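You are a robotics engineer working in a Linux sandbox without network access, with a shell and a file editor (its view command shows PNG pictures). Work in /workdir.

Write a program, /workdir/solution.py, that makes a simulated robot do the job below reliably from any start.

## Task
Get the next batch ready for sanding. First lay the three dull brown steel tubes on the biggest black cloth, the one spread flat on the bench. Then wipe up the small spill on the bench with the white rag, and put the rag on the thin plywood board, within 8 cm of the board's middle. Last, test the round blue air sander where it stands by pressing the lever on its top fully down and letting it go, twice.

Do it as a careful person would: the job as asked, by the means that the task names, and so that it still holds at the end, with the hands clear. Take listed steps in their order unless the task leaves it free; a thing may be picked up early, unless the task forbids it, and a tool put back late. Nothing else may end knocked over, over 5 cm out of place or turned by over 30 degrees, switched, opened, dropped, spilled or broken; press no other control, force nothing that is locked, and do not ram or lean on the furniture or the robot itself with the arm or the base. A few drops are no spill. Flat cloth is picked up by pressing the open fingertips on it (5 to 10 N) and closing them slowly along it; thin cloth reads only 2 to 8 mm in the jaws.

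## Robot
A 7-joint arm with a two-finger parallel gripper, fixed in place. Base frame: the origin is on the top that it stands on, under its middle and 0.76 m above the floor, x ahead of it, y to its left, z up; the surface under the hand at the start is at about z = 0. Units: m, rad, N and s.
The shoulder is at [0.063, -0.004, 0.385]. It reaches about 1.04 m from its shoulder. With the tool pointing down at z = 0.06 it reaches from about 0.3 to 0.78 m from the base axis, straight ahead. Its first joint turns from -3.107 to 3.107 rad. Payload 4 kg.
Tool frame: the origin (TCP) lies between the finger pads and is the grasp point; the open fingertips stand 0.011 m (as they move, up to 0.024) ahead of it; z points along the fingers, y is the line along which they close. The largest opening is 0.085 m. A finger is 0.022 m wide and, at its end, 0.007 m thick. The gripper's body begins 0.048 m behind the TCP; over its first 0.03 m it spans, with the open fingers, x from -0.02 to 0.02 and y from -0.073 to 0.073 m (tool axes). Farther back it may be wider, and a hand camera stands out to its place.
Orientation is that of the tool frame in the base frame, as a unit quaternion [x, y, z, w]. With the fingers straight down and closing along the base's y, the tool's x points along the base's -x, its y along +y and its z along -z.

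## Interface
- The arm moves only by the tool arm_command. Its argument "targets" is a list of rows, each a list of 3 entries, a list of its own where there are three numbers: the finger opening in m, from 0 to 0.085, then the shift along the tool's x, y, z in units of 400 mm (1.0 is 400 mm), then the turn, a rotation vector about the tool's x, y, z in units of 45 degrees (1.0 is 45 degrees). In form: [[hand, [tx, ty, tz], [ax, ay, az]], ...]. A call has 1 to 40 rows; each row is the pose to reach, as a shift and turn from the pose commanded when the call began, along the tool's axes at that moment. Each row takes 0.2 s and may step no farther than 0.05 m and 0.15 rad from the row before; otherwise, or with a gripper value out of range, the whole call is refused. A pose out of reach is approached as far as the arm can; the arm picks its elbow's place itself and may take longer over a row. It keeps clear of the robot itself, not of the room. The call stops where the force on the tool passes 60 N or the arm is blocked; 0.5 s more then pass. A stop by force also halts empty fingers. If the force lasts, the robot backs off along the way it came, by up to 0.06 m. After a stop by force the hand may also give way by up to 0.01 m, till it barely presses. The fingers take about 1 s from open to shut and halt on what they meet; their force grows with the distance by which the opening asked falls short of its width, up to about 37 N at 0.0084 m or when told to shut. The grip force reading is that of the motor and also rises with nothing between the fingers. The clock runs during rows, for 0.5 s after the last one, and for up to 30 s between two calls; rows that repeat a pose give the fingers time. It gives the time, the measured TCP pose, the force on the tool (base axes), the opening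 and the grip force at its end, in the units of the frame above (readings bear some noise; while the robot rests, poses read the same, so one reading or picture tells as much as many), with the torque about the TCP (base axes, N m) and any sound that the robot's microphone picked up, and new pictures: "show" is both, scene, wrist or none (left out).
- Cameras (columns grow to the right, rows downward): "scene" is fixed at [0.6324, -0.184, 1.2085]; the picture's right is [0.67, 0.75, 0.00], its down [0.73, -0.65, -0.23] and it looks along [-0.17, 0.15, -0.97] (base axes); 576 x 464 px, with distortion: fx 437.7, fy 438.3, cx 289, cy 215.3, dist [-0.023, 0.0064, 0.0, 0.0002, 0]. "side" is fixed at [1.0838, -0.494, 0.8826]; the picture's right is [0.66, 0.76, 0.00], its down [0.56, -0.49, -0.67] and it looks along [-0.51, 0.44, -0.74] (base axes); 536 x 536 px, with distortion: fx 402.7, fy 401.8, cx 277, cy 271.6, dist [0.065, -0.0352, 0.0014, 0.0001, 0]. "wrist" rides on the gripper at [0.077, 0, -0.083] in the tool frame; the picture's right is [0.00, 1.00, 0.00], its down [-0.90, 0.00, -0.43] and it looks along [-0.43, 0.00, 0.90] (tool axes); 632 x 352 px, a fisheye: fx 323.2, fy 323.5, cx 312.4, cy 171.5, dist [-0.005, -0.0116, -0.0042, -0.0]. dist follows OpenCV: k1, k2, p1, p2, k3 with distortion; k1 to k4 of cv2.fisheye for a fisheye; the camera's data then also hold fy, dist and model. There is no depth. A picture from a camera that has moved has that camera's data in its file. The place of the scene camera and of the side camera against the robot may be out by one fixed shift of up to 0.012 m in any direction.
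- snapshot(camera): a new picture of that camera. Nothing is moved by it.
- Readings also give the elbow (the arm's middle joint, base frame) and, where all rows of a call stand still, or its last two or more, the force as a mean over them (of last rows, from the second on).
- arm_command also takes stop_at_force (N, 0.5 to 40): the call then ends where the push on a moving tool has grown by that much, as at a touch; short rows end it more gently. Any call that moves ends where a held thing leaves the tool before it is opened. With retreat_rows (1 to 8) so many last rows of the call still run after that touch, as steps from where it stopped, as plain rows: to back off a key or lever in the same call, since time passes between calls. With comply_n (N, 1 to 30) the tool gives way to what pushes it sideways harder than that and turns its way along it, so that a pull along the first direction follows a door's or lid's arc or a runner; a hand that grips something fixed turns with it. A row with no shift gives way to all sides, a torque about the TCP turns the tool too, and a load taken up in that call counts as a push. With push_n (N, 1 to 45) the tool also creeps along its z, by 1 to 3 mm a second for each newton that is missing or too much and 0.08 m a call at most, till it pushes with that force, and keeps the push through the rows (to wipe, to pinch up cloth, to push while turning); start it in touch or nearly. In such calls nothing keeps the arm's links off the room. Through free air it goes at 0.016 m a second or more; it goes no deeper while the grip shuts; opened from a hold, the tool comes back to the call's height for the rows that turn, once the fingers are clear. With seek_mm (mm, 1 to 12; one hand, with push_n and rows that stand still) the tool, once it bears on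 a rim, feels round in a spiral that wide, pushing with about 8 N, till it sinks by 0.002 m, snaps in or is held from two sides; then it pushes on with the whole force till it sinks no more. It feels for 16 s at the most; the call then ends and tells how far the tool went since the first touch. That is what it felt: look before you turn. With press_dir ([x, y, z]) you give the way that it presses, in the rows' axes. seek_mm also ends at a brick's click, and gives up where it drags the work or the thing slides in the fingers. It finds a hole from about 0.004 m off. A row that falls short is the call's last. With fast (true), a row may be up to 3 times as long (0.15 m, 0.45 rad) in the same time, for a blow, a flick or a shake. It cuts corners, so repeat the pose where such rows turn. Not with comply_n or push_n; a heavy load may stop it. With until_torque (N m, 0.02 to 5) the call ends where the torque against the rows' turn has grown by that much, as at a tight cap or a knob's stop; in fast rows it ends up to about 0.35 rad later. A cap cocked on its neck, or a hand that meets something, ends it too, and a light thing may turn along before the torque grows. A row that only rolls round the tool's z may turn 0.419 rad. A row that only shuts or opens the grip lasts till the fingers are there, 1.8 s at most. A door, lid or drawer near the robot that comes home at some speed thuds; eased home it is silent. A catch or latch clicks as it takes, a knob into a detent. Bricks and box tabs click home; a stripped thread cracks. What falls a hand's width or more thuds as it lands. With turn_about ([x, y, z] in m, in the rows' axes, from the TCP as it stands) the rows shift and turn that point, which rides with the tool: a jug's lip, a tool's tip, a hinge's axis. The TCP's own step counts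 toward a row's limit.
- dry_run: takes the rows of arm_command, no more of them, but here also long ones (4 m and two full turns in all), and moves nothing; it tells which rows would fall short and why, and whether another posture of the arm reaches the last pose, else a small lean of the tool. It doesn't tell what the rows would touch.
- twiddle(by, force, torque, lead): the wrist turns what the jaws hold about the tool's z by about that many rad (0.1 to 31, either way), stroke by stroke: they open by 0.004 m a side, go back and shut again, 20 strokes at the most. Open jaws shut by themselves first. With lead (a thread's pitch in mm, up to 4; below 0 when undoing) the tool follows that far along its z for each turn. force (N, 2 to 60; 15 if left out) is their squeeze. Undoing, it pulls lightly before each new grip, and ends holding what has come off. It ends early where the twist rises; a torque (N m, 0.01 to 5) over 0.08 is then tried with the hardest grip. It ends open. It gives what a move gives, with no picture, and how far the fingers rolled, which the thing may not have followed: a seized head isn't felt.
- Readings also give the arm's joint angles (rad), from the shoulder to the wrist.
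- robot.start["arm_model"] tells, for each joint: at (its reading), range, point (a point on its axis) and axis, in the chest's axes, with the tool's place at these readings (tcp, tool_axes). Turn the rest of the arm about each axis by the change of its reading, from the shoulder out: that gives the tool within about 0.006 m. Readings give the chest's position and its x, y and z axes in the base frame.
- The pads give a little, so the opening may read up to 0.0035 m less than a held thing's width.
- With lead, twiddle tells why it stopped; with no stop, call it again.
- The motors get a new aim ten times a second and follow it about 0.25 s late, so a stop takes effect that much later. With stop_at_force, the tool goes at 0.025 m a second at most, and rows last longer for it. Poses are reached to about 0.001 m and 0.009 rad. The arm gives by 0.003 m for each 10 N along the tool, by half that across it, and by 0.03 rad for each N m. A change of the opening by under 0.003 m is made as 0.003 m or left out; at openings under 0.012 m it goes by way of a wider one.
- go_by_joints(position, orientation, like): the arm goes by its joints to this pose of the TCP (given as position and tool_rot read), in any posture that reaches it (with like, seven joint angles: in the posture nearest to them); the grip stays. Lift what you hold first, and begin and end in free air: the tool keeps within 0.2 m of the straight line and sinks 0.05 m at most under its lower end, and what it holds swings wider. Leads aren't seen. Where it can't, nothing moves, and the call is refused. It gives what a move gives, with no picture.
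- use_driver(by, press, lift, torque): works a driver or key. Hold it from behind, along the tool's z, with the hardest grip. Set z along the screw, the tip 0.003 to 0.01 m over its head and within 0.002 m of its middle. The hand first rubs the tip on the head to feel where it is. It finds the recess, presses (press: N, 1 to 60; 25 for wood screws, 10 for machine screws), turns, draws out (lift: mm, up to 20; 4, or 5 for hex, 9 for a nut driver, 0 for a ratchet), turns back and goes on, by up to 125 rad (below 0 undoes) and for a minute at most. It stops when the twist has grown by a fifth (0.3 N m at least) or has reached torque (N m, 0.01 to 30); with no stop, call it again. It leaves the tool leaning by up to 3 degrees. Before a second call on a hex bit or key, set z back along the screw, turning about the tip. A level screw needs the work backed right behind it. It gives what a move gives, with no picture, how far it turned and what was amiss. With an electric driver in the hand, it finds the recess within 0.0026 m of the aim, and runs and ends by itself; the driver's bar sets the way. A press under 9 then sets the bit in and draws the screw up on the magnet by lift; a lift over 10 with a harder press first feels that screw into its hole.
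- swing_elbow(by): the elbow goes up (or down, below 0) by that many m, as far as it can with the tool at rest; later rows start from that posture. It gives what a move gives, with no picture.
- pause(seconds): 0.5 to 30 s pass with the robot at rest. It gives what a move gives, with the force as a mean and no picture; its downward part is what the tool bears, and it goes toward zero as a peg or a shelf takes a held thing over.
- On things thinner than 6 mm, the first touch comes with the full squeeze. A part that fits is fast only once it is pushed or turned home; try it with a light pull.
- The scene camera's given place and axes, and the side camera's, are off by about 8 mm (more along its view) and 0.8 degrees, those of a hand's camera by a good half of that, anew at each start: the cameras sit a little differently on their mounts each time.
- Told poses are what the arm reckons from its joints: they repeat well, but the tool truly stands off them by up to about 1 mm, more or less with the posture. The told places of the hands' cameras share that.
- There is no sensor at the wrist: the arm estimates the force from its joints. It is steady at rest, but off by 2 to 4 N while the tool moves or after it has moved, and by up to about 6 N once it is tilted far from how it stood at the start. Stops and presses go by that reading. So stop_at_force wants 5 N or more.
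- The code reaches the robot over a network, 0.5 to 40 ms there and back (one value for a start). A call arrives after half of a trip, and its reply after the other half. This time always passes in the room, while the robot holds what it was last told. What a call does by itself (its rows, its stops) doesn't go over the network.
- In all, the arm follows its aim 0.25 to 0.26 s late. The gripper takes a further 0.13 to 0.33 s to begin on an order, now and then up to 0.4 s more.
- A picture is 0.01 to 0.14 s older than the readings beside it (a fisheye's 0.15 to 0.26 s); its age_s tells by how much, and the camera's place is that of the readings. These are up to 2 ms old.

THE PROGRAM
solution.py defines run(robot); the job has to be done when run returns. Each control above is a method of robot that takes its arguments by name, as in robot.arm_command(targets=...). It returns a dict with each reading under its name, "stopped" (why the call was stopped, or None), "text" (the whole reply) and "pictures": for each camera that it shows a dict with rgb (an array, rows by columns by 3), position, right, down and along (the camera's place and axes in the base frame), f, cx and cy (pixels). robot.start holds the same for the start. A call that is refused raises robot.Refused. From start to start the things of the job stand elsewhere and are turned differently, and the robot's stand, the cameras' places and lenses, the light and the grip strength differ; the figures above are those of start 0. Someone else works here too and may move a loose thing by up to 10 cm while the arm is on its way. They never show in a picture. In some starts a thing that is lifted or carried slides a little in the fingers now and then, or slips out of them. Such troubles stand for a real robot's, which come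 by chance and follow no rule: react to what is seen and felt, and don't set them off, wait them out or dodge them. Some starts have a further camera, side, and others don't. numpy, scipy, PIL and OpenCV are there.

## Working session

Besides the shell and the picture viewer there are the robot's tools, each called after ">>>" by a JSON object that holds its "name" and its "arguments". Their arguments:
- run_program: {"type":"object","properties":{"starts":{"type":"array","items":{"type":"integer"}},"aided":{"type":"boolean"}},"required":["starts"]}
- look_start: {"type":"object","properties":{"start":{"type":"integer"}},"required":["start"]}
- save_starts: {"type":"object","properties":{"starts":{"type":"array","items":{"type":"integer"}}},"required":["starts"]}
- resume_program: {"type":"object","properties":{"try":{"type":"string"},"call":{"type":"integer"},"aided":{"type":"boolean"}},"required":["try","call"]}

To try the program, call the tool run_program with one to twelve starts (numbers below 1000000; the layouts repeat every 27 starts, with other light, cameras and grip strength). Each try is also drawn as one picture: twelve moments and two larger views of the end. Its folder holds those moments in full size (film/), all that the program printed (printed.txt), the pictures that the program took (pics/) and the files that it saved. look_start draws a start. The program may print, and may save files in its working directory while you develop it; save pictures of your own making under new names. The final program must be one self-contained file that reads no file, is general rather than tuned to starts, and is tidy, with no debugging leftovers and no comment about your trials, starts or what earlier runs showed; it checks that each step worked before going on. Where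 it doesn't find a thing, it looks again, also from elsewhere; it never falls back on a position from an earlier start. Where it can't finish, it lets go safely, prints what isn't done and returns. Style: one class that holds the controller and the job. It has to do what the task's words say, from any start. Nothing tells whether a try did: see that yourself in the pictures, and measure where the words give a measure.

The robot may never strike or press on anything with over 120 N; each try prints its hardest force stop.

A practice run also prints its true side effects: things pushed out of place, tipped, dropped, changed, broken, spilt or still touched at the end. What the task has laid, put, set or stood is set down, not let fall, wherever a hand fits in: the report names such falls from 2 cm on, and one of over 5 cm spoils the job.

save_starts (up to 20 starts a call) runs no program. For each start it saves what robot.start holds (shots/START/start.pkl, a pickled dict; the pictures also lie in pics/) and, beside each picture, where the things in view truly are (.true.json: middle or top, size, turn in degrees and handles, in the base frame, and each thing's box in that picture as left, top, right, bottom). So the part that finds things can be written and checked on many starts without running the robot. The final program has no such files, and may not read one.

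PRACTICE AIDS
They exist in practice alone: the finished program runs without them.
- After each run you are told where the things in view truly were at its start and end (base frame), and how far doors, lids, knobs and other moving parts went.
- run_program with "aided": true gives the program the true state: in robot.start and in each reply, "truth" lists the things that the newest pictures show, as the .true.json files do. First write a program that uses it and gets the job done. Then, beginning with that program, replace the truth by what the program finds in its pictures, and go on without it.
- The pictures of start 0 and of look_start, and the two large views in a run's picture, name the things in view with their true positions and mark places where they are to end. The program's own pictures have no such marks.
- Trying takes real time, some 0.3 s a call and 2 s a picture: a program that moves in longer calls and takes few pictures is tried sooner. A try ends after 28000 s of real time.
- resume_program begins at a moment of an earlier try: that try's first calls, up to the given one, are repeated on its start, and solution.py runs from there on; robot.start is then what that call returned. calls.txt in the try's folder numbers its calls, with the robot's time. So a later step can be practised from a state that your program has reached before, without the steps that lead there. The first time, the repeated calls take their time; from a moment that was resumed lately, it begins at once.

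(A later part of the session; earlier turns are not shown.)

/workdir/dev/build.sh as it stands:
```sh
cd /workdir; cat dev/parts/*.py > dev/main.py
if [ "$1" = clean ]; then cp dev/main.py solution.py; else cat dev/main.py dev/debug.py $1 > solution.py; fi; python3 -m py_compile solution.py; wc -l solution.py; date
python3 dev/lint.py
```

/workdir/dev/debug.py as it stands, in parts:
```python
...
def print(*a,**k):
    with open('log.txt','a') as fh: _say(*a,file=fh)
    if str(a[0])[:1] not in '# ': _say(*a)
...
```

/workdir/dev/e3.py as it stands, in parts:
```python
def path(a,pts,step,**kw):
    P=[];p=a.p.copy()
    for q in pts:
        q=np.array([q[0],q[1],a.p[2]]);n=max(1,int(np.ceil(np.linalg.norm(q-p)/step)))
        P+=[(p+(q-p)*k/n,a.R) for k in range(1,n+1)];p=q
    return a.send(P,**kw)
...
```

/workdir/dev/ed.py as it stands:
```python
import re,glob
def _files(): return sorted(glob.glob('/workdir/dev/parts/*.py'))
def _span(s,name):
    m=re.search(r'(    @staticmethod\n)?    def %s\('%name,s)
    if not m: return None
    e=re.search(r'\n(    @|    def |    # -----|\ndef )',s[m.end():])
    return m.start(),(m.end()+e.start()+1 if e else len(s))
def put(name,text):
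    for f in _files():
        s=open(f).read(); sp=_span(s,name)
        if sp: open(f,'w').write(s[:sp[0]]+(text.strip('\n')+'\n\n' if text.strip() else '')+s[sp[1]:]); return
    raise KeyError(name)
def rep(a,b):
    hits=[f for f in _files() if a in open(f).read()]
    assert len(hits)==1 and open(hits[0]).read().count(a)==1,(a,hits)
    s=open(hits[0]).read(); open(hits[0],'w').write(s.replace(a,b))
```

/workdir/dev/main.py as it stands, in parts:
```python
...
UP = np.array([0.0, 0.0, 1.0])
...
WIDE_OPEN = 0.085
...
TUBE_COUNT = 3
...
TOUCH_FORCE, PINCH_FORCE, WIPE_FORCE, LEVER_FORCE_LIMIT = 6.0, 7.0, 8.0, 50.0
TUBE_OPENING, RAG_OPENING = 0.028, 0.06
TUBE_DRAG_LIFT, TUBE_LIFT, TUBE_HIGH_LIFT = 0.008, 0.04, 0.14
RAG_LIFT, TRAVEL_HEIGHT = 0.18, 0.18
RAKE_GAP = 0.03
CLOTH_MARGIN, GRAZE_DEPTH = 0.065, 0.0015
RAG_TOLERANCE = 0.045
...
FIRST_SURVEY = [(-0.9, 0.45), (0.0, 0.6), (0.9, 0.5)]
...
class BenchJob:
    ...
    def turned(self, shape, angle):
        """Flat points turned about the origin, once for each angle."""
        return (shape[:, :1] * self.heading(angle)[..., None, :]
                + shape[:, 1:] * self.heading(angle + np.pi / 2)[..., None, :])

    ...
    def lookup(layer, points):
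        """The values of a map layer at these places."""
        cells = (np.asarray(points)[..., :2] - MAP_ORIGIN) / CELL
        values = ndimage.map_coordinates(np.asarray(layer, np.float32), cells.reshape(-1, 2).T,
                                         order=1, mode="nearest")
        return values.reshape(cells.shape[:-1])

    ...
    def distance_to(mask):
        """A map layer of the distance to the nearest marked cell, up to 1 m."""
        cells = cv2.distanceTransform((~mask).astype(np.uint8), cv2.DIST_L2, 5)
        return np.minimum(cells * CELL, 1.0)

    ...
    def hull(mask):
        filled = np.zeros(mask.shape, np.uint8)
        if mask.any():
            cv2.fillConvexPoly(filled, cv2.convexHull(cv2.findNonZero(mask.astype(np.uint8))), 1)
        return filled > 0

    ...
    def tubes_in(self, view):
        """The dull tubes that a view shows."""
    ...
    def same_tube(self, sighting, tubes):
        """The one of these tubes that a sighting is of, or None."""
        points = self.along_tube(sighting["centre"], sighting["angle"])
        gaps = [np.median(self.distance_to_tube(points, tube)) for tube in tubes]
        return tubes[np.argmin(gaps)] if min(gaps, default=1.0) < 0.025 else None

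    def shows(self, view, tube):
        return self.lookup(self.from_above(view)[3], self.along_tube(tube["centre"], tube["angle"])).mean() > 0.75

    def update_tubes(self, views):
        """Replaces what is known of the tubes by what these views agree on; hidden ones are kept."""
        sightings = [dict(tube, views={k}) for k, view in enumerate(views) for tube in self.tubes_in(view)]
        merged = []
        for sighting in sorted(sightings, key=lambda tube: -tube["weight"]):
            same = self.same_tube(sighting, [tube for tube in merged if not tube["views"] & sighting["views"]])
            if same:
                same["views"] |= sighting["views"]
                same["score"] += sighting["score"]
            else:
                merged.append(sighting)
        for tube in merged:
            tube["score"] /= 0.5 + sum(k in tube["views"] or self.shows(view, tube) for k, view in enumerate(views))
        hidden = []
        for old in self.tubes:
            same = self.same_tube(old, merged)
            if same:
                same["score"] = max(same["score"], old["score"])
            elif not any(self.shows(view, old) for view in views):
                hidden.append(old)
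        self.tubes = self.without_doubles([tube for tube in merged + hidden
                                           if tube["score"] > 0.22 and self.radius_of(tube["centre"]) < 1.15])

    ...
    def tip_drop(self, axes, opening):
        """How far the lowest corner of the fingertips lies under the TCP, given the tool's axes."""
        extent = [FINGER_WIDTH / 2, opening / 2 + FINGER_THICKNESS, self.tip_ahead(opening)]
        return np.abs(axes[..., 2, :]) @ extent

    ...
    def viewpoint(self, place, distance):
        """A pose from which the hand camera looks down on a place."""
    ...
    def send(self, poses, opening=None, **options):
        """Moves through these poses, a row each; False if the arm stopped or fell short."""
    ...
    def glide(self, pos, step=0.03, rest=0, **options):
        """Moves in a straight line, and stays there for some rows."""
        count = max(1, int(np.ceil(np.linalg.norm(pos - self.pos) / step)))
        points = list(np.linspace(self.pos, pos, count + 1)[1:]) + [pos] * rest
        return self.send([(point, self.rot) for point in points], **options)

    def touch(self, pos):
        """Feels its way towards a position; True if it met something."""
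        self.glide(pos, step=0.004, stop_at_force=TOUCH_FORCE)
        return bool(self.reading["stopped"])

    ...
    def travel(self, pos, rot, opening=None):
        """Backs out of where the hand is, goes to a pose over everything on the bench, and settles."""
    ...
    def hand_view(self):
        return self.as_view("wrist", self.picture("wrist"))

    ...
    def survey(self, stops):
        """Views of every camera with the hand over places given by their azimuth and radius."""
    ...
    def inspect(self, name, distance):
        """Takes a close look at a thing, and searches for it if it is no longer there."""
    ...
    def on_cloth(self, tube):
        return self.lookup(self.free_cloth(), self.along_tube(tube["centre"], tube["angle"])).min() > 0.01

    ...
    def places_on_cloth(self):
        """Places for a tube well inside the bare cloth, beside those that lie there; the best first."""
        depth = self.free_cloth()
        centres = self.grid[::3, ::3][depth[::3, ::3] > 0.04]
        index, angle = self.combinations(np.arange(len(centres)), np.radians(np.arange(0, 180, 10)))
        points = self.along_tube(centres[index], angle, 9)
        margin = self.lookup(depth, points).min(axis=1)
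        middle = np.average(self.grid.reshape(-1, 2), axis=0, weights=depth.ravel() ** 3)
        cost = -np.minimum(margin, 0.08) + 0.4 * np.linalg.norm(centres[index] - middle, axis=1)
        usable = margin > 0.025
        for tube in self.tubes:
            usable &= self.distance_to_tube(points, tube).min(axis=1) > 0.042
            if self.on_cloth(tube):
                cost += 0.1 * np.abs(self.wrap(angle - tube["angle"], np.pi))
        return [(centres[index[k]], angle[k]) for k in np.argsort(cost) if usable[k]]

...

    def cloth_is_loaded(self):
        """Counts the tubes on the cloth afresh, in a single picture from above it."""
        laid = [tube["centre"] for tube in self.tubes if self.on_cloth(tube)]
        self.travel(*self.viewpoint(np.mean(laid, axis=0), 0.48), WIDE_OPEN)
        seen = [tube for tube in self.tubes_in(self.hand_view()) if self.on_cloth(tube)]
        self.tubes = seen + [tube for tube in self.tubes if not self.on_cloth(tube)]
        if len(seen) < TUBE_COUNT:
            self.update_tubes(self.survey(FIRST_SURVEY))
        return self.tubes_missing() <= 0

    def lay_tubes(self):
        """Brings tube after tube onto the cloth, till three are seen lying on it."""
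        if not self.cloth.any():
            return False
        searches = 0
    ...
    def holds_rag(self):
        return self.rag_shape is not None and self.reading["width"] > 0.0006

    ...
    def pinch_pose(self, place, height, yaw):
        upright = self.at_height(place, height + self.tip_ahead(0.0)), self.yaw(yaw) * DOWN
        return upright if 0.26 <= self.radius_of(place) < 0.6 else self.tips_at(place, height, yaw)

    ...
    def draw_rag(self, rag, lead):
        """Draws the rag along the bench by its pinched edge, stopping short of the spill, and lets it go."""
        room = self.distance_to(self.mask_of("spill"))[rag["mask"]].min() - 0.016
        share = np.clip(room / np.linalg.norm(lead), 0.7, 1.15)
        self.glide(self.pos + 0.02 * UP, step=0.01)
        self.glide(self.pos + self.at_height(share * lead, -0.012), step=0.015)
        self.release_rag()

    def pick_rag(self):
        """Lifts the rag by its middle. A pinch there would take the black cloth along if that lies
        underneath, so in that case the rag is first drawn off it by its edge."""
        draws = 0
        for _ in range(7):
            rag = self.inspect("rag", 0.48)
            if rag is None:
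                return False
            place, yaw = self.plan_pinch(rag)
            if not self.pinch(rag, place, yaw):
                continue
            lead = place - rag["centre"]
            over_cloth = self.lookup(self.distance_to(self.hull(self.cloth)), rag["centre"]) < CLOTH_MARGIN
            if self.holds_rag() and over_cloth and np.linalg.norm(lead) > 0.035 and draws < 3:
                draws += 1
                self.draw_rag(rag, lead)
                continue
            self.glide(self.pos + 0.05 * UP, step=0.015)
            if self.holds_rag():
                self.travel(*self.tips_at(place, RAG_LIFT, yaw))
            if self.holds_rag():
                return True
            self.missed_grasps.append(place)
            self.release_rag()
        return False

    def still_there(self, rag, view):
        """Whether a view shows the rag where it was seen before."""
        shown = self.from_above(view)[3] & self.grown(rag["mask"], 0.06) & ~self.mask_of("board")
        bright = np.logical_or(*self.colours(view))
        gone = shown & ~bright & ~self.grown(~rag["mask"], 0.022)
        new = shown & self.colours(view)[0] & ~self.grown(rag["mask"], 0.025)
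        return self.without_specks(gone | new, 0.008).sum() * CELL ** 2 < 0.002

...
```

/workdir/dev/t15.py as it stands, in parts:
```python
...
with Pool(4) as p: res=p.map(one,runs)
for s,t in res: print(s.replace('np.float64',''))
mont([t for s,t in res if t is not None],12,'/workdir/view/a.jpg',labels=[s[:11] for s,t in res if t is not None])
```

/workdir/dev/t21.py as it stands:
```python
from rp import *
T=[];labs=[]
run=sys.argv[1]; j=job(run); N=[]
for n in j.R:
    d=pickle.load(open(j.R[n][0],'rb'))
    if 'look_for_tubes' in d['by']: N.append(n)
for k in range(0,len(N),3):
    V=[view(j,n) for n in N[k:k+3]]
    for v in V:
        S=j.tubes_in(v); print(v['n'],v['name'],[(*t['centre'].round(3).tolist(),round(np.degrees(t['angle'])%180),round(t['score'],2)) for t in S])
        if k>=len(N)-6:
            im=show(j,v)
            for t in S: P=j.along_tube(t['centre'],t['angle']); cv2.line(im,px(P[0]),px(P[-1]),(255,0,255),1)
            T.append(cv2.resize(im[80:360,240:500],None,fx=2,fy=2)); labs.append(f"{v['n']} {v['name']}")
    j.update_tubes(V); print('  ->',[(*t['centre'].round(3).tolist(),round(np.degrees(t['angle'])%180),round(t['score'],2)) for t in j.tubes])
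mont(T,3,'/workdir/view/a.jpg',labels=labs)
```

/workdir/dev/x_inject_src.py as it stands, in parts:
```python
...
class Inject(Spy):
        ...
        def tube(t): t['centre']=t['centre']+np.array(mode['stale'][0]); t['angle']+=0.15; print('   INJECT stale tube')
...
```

View /workdir/view/a.jpg

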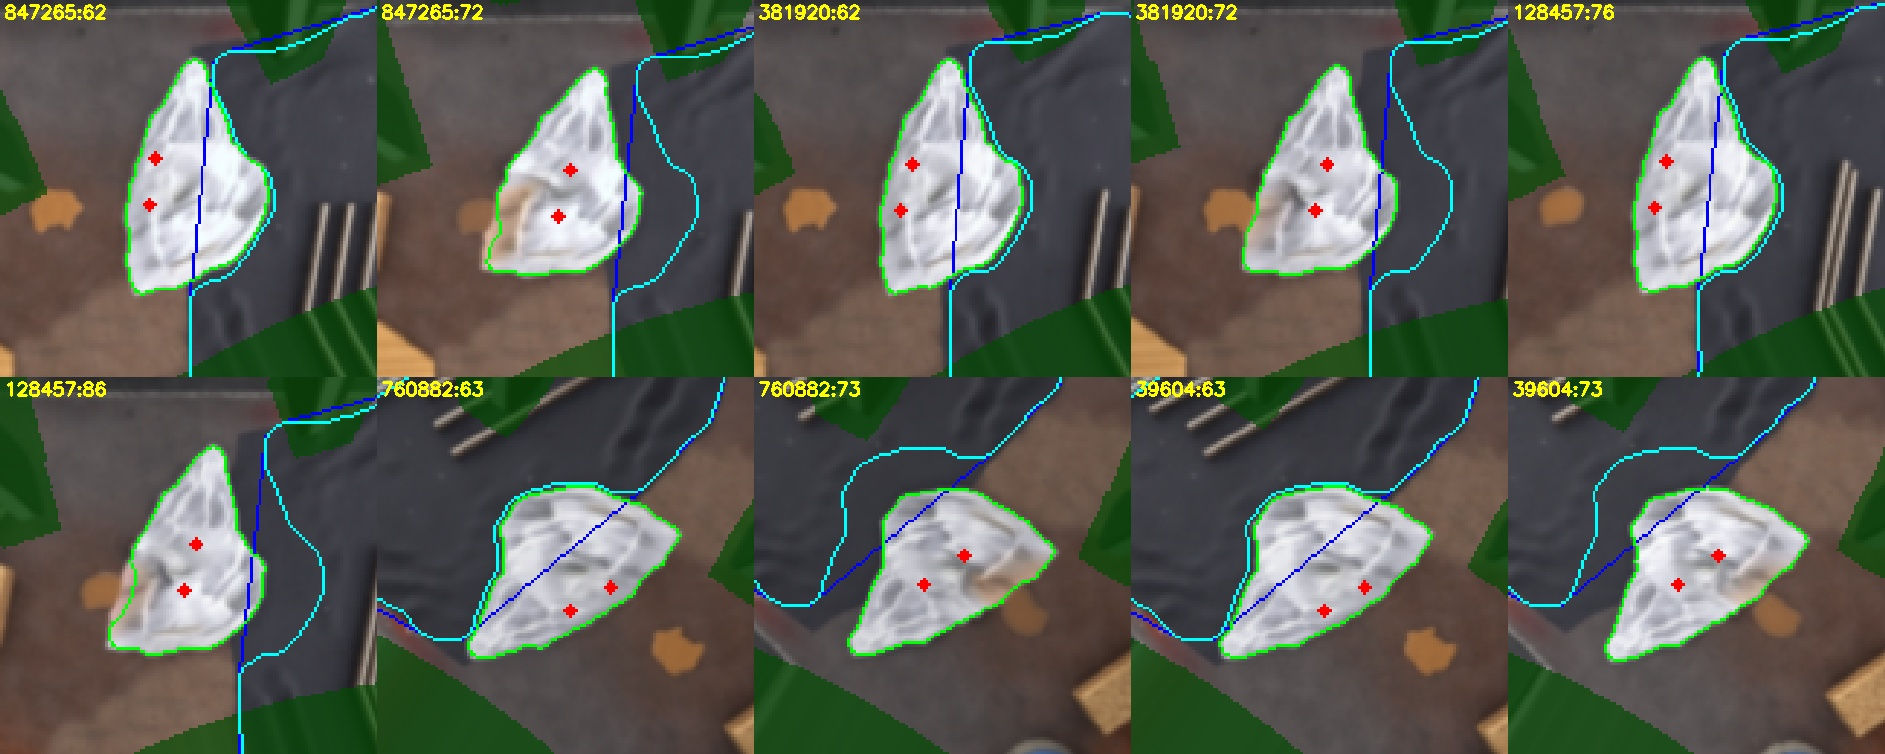

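```bash
cd /workdir/dev; sed -i "s/if 'look_for_tubes' in d\['by'\]: N.append(n)/if d['by'][:2]==['all_views','lay_tubes']: N.append(n)/" t21.py; python3 t21.py 018_start128457 | sed 's/np.float64//g'
```

```text
24 scene [(0.691, -0.018, 179, (0.85)), (0.575, 0.38, 169, (0.65)), (0.871, 0.254, 134, (0.58))]
25 wrist [(0.567, 0.383, 170, (0.8)), (0.87, 0.258, 135, (0.58)), (0.693, -0.017, 179, (0.42))]
26 side [(0.877, 0.276, 135, (0.58)), (0.691, -0.013, 0, (0.57)), (0.575, 0.4, 170, (0.18))]
  -> [(0.691, -0.018, 179, (0.68)), (0.87, 0.258, 135, (0.5)), (0.567, 0.383, 170, (0.46))]
38 scene [(0.542, 0.346, 169, (0.95)), (0.575, 0.381, 169, (0.61)), (0.87, 0.255, 134, (0.58))]
39 wrist [(0.539, 0.346, 170, (0.96)), (0.565, 0.383, 170, (0.76)), (0.87, 0.26, 135, (0.58))]
40 side [(0.553, 0.361, 170, (0.59)), (0.877, 0.276, 135, (0.58)), (0.575, 0.4, 170, (0.17))]
  -> [(0.539, 0.346, 170, (0.71)), (0.87, 0.26, 135, (0.5)), (0.565, 0.383, 170, (0.46))]
52 scene [(0.756, 0.095, 165, (0.23))]
53 wrist [(0.753, 0.099, 166, (0.8)), (0.571, 0.381, 171, (0.28))]
54 side [(0.552, 0.361, 170, (0.59)), (0.759, 0.107, 166, (0.58)), (0.575, 0.4, 170, (0.22))]
  -> [(0.571, 0.381, 171, (0.46)), (0.753, 0.099, 166, (0.46))]
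66 scene [(0.575, 0.38, 169, (0.73)), (0.549, 0.348, 168, (0.58)), (0.533, 0.337, 169, (0.54))]
67 wrist [(0.565, 0.383, 170, (0.8)), (0.525, 0.337, 169, (0.58)), (0.541, 0.349, 169, (0.57))]
68 side [(0.53, 0.354, 170, (0.35)), (0.55, 0.365, 169, (0.34)), (0.575, 0.4, 170, (0.21))]
  -> [(0.565, 0.383, 170, (0.53)), (0.541, 0.349, 169, (0.43)), (0.525, 0.337, 169, (0.32))]
```

View /workdir/view/a.jpg

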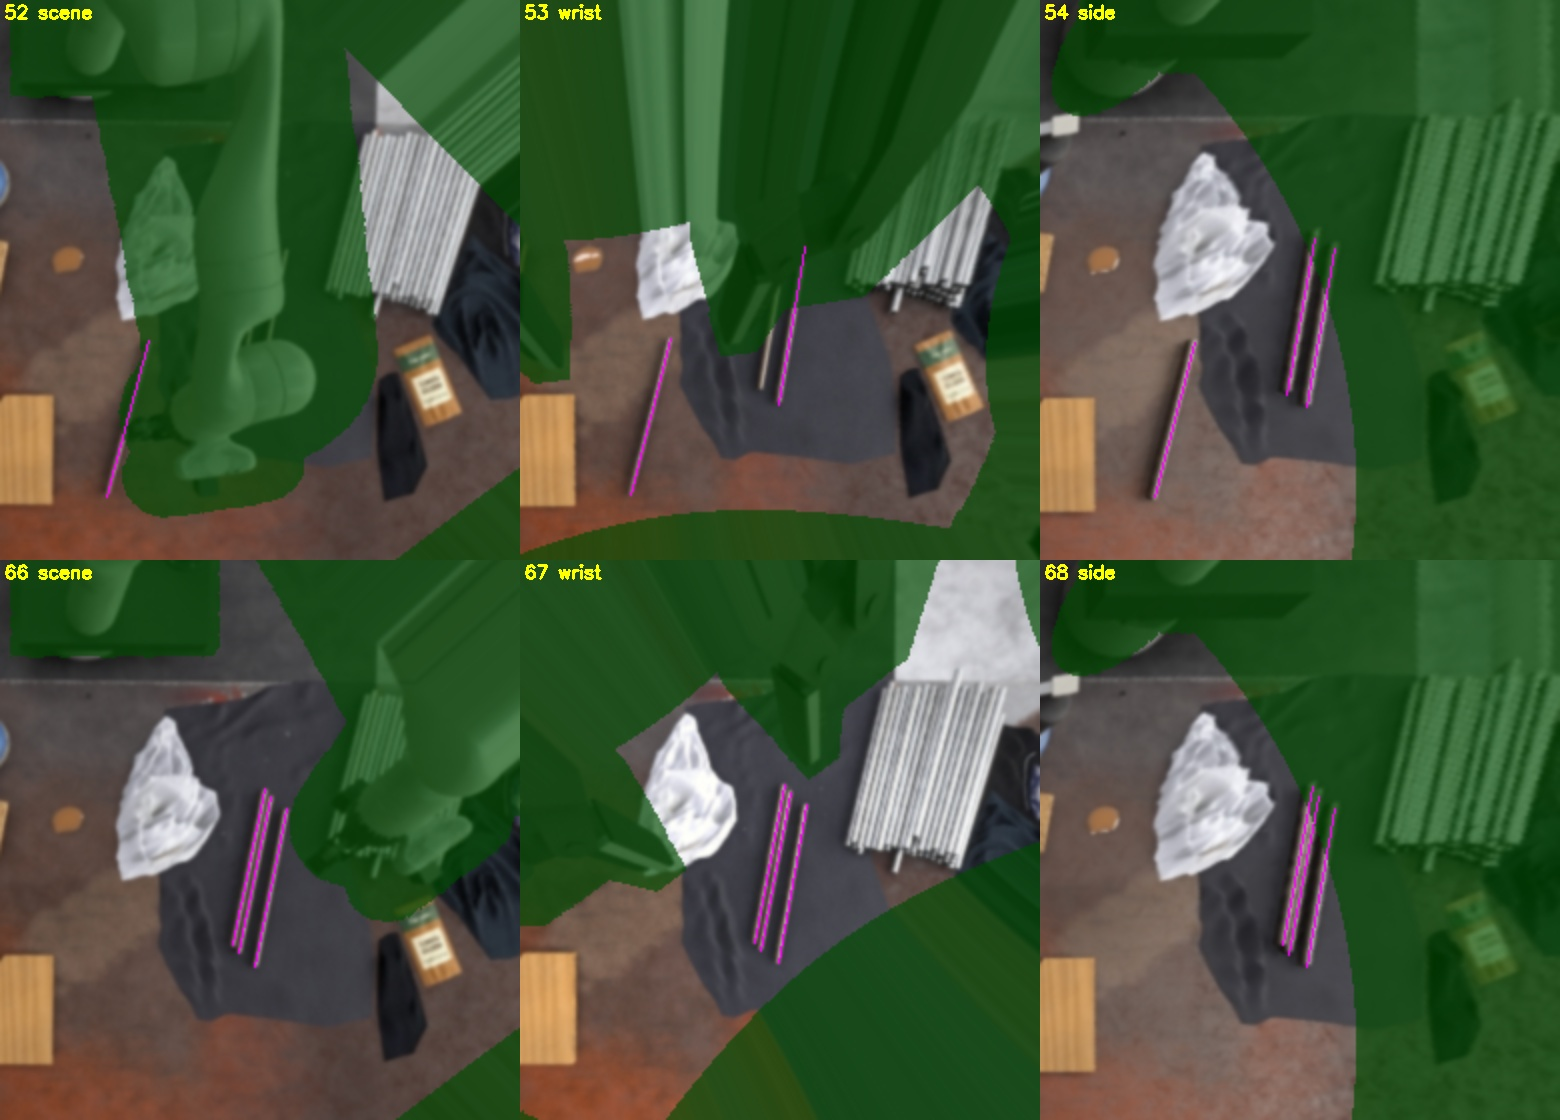

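```bash
cd /workdir/dev; cp -r parts /tmp/parts_018; cat > /tmp/e.py <<'E'
import sys; sys.path.insert(0,'/workdir/dev')
from ed import *
rep('''        """Replaces what is known of the tubes by what these views agree on; hidden ones are kept."""
        sightings = [dict(tube, views={k}) for k, view in enumerate(views) for tube in self.tubes_in(view)]
''','''        """Notes the tubes that these views agree on; a known one is kept till its place is seen empty."""
        found = [self.tubes_in(view) for view in views]
        sightings = [dict(tube, views={k}) for k, tubes in enumerate(found) for tube in tubes]
''')
rep('''            elif not any(self.shows(view, old) for view in views):
''','''            elif all(self.same_tube(old, tubes) for view, tubes in zip(views, found) if self.shows(view, old)):
''')
rep(".min(axis=1) > 0.042",".min(axis=1) > TUBE_SPACING")
rep("RAKE_GAP = 0.03\n","RAKE_GAP, TUBE_SPACING = 0.03, 0.052\n")
put('cloth_is_loaded','''
    def cloth_is_loaded(self):
        """Counts the tubes on the cloth afresh, in the one picture that shows most of them."""
        def laid_in(view):
            return [tube for tube in self.tubes_in(view) if self.on_cloth(tube)]

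        middle = np.mean([tube["centre"] for tube in self.tubes if self.on_cloth(tube)], axis=0)
        self.travel(*self.viewpoint(middle, 0.48), WIDE_OPEN)
        laid = laid_in(self.hand_view())
        if len(laid) < TUBE_COUNT:
            laid = max([laid] + [laid_in(view) for view in self.survey(FIRST_SURVEY)], key=len)
        self.tubes = laid + [tube for tube in self.tubes if not self.on_cloth(tube)]
        return len(laid) >= TUBE_COUNT
''')
put('pinch','''
    def pinch(self, rag, place, yaw, span):
        """Presses the open fingertips on the rag and shuts them slowly; False if it has been moved meanwhile.
        Over the black cloth they only graze it, so as to take the rag alone."""
        pos, rot = self.pinch_pose(place, 0.0, yaw)
        self.travel(pos + 0.07 * UP, rot, span)
        if not self.still_there(rag, self.hand_view()):
            return False
        self.glide(pos + 0.025 * UP)
        self.touch(pos - 0.012 * UP)
        openings = [*np.linspace(span, 0.015, 6)[1:], 0.0, 0.0, 0.0, 0.0]
        if self.lookup(self.hull(self.cloth), place) > 0.5:
            tips = self.pos - (self.tip_drop(rot.as_matrix(), span) + GRAZE_DEPTH) * UP
            self.send([(tips + self.tip_drop(rot.as_matrix(), opening) * UP, rot) for opening in openings], openings)
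        else:
            self.send([(self.pos, self.rot)] * len(openings), openings, push_n=PINCH_FORCE)
        self.rag_shape = self.turned(self.grid[::4, ::4][rag["mask"][::4, ::4]] - place, -yaw)
        return True
''')
rep('''        for _ in range(7):
            rag = self.inspect("rag", 0.48)
''','''        for attempt in range(7):
            rag = self.inspect("rag", 0.48)
''')
rep('''            if not self.pinch(rag, place, yaw):
                continue
            lead = place - rag["centre"]
            over_cloth = self.lookup(self.distance_to(self.hull(self.cloth)), rag["centre"]) < CLOTH_MARGIN
            if self.holds_rag() and over_cloth and np.linalg.norm(lead) > 0.035 and draws < 3:
''','''            lead = place - rag["centre"]
            over_cloth = self.lookup(self.distance_to(self.hull(self.cloth)), rag["centre"]) < CLOTH_MARGIN
            by_edge = over_cloth and np.linalg.norm(lead) > 0.04 and draws < 3
            if not self.pinch(rag, place, yaw, RAG_EDGE_OPENING if by_edge and attempt == 0 else RAG_OPENING):
                continue
            if by_edge and self.holds_rag():
''')
rep("TUBE_OPENING, RAG_OPENING = 0.028, 0.06","TUBE_OPENING, RAG_OPENING, RAG_EDGE_OPENING = 0.028, 0.06, 0.042")
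rep("""[rag["mask"]].min() - 0.016""","""[rag["mask"]].min() - 0.022""")
rep("np.linalg.norm(lead), 0.7, 1.15)","np.linalg.norm(lead), 0.6, 1.15)")
E
python3 /tmp/e.py && bash build.sh; python3 t21.py 018_start128457 | sed 's/np.float64//g' | grep -e '->'; grep -h -B1 thud ../runs/018_start39604/log.txt | cut -c1-200 | sed 's/ q=\[[^]]*\]//'; python3 -c "
import random; r=random.SystemRandom(); print([27*r.randrange(10,37000)+l for l in (5,18,22,8,9,2,13,16,19,21,24,25)])"
```

```text
1505 solution.py
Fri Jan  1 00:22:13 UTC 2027
UNDEFINED run {'refusal'}

  -> [(0.691, -0.018, 179, (0.68)), (0.87, 0.258, 135, (0.5)), (0.567, 0.383, 170, (0.46))]
  -> [(0.539, 0.346, 170, (0.71)), (0.87, 0.26, 135, (0.5)), (0.565, 0.383, 170, (0.46))]
  -> [(0.539, 0.346, 170, (0.71)), (0.571, 0.381, 171, (0.46)), (0.753, 0.099, 166, (0.46))]
  -> [(0.541, 0.349, 169, (0.71)), (0.565, 0.383, 170, (0.53)), (0.525, 0.337, 169, (0.32))]
#120 glide<press_lever t=202.6 p=[0.8257, -0.1166, 0.1265] F=[0.4, 0.8, 6.1] w=0.0 
#121 glide<press_lever t=203.5 p=[0.8259, -0.1165, 0.1243] F=[0.0, 0.6, 6.9] w=0.0 ['heard: thud']
--
#127 glide<press_lever t=211.4 p=[0.8259, -0.1165, 0.126] F=[-0.9, -0.7, 6.1] w=0.0 
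#128 glide<press_lever t=212.3 p=[0.826, -0.1165, 0.1243] F=[-1.5, -0.8, 6.5] w=0.0 ['heard: thud']
[930992, 922446, 122845, 391967, 674145, 633152, 537799, 246229, 167041, 796575, 772521, 641734]
```

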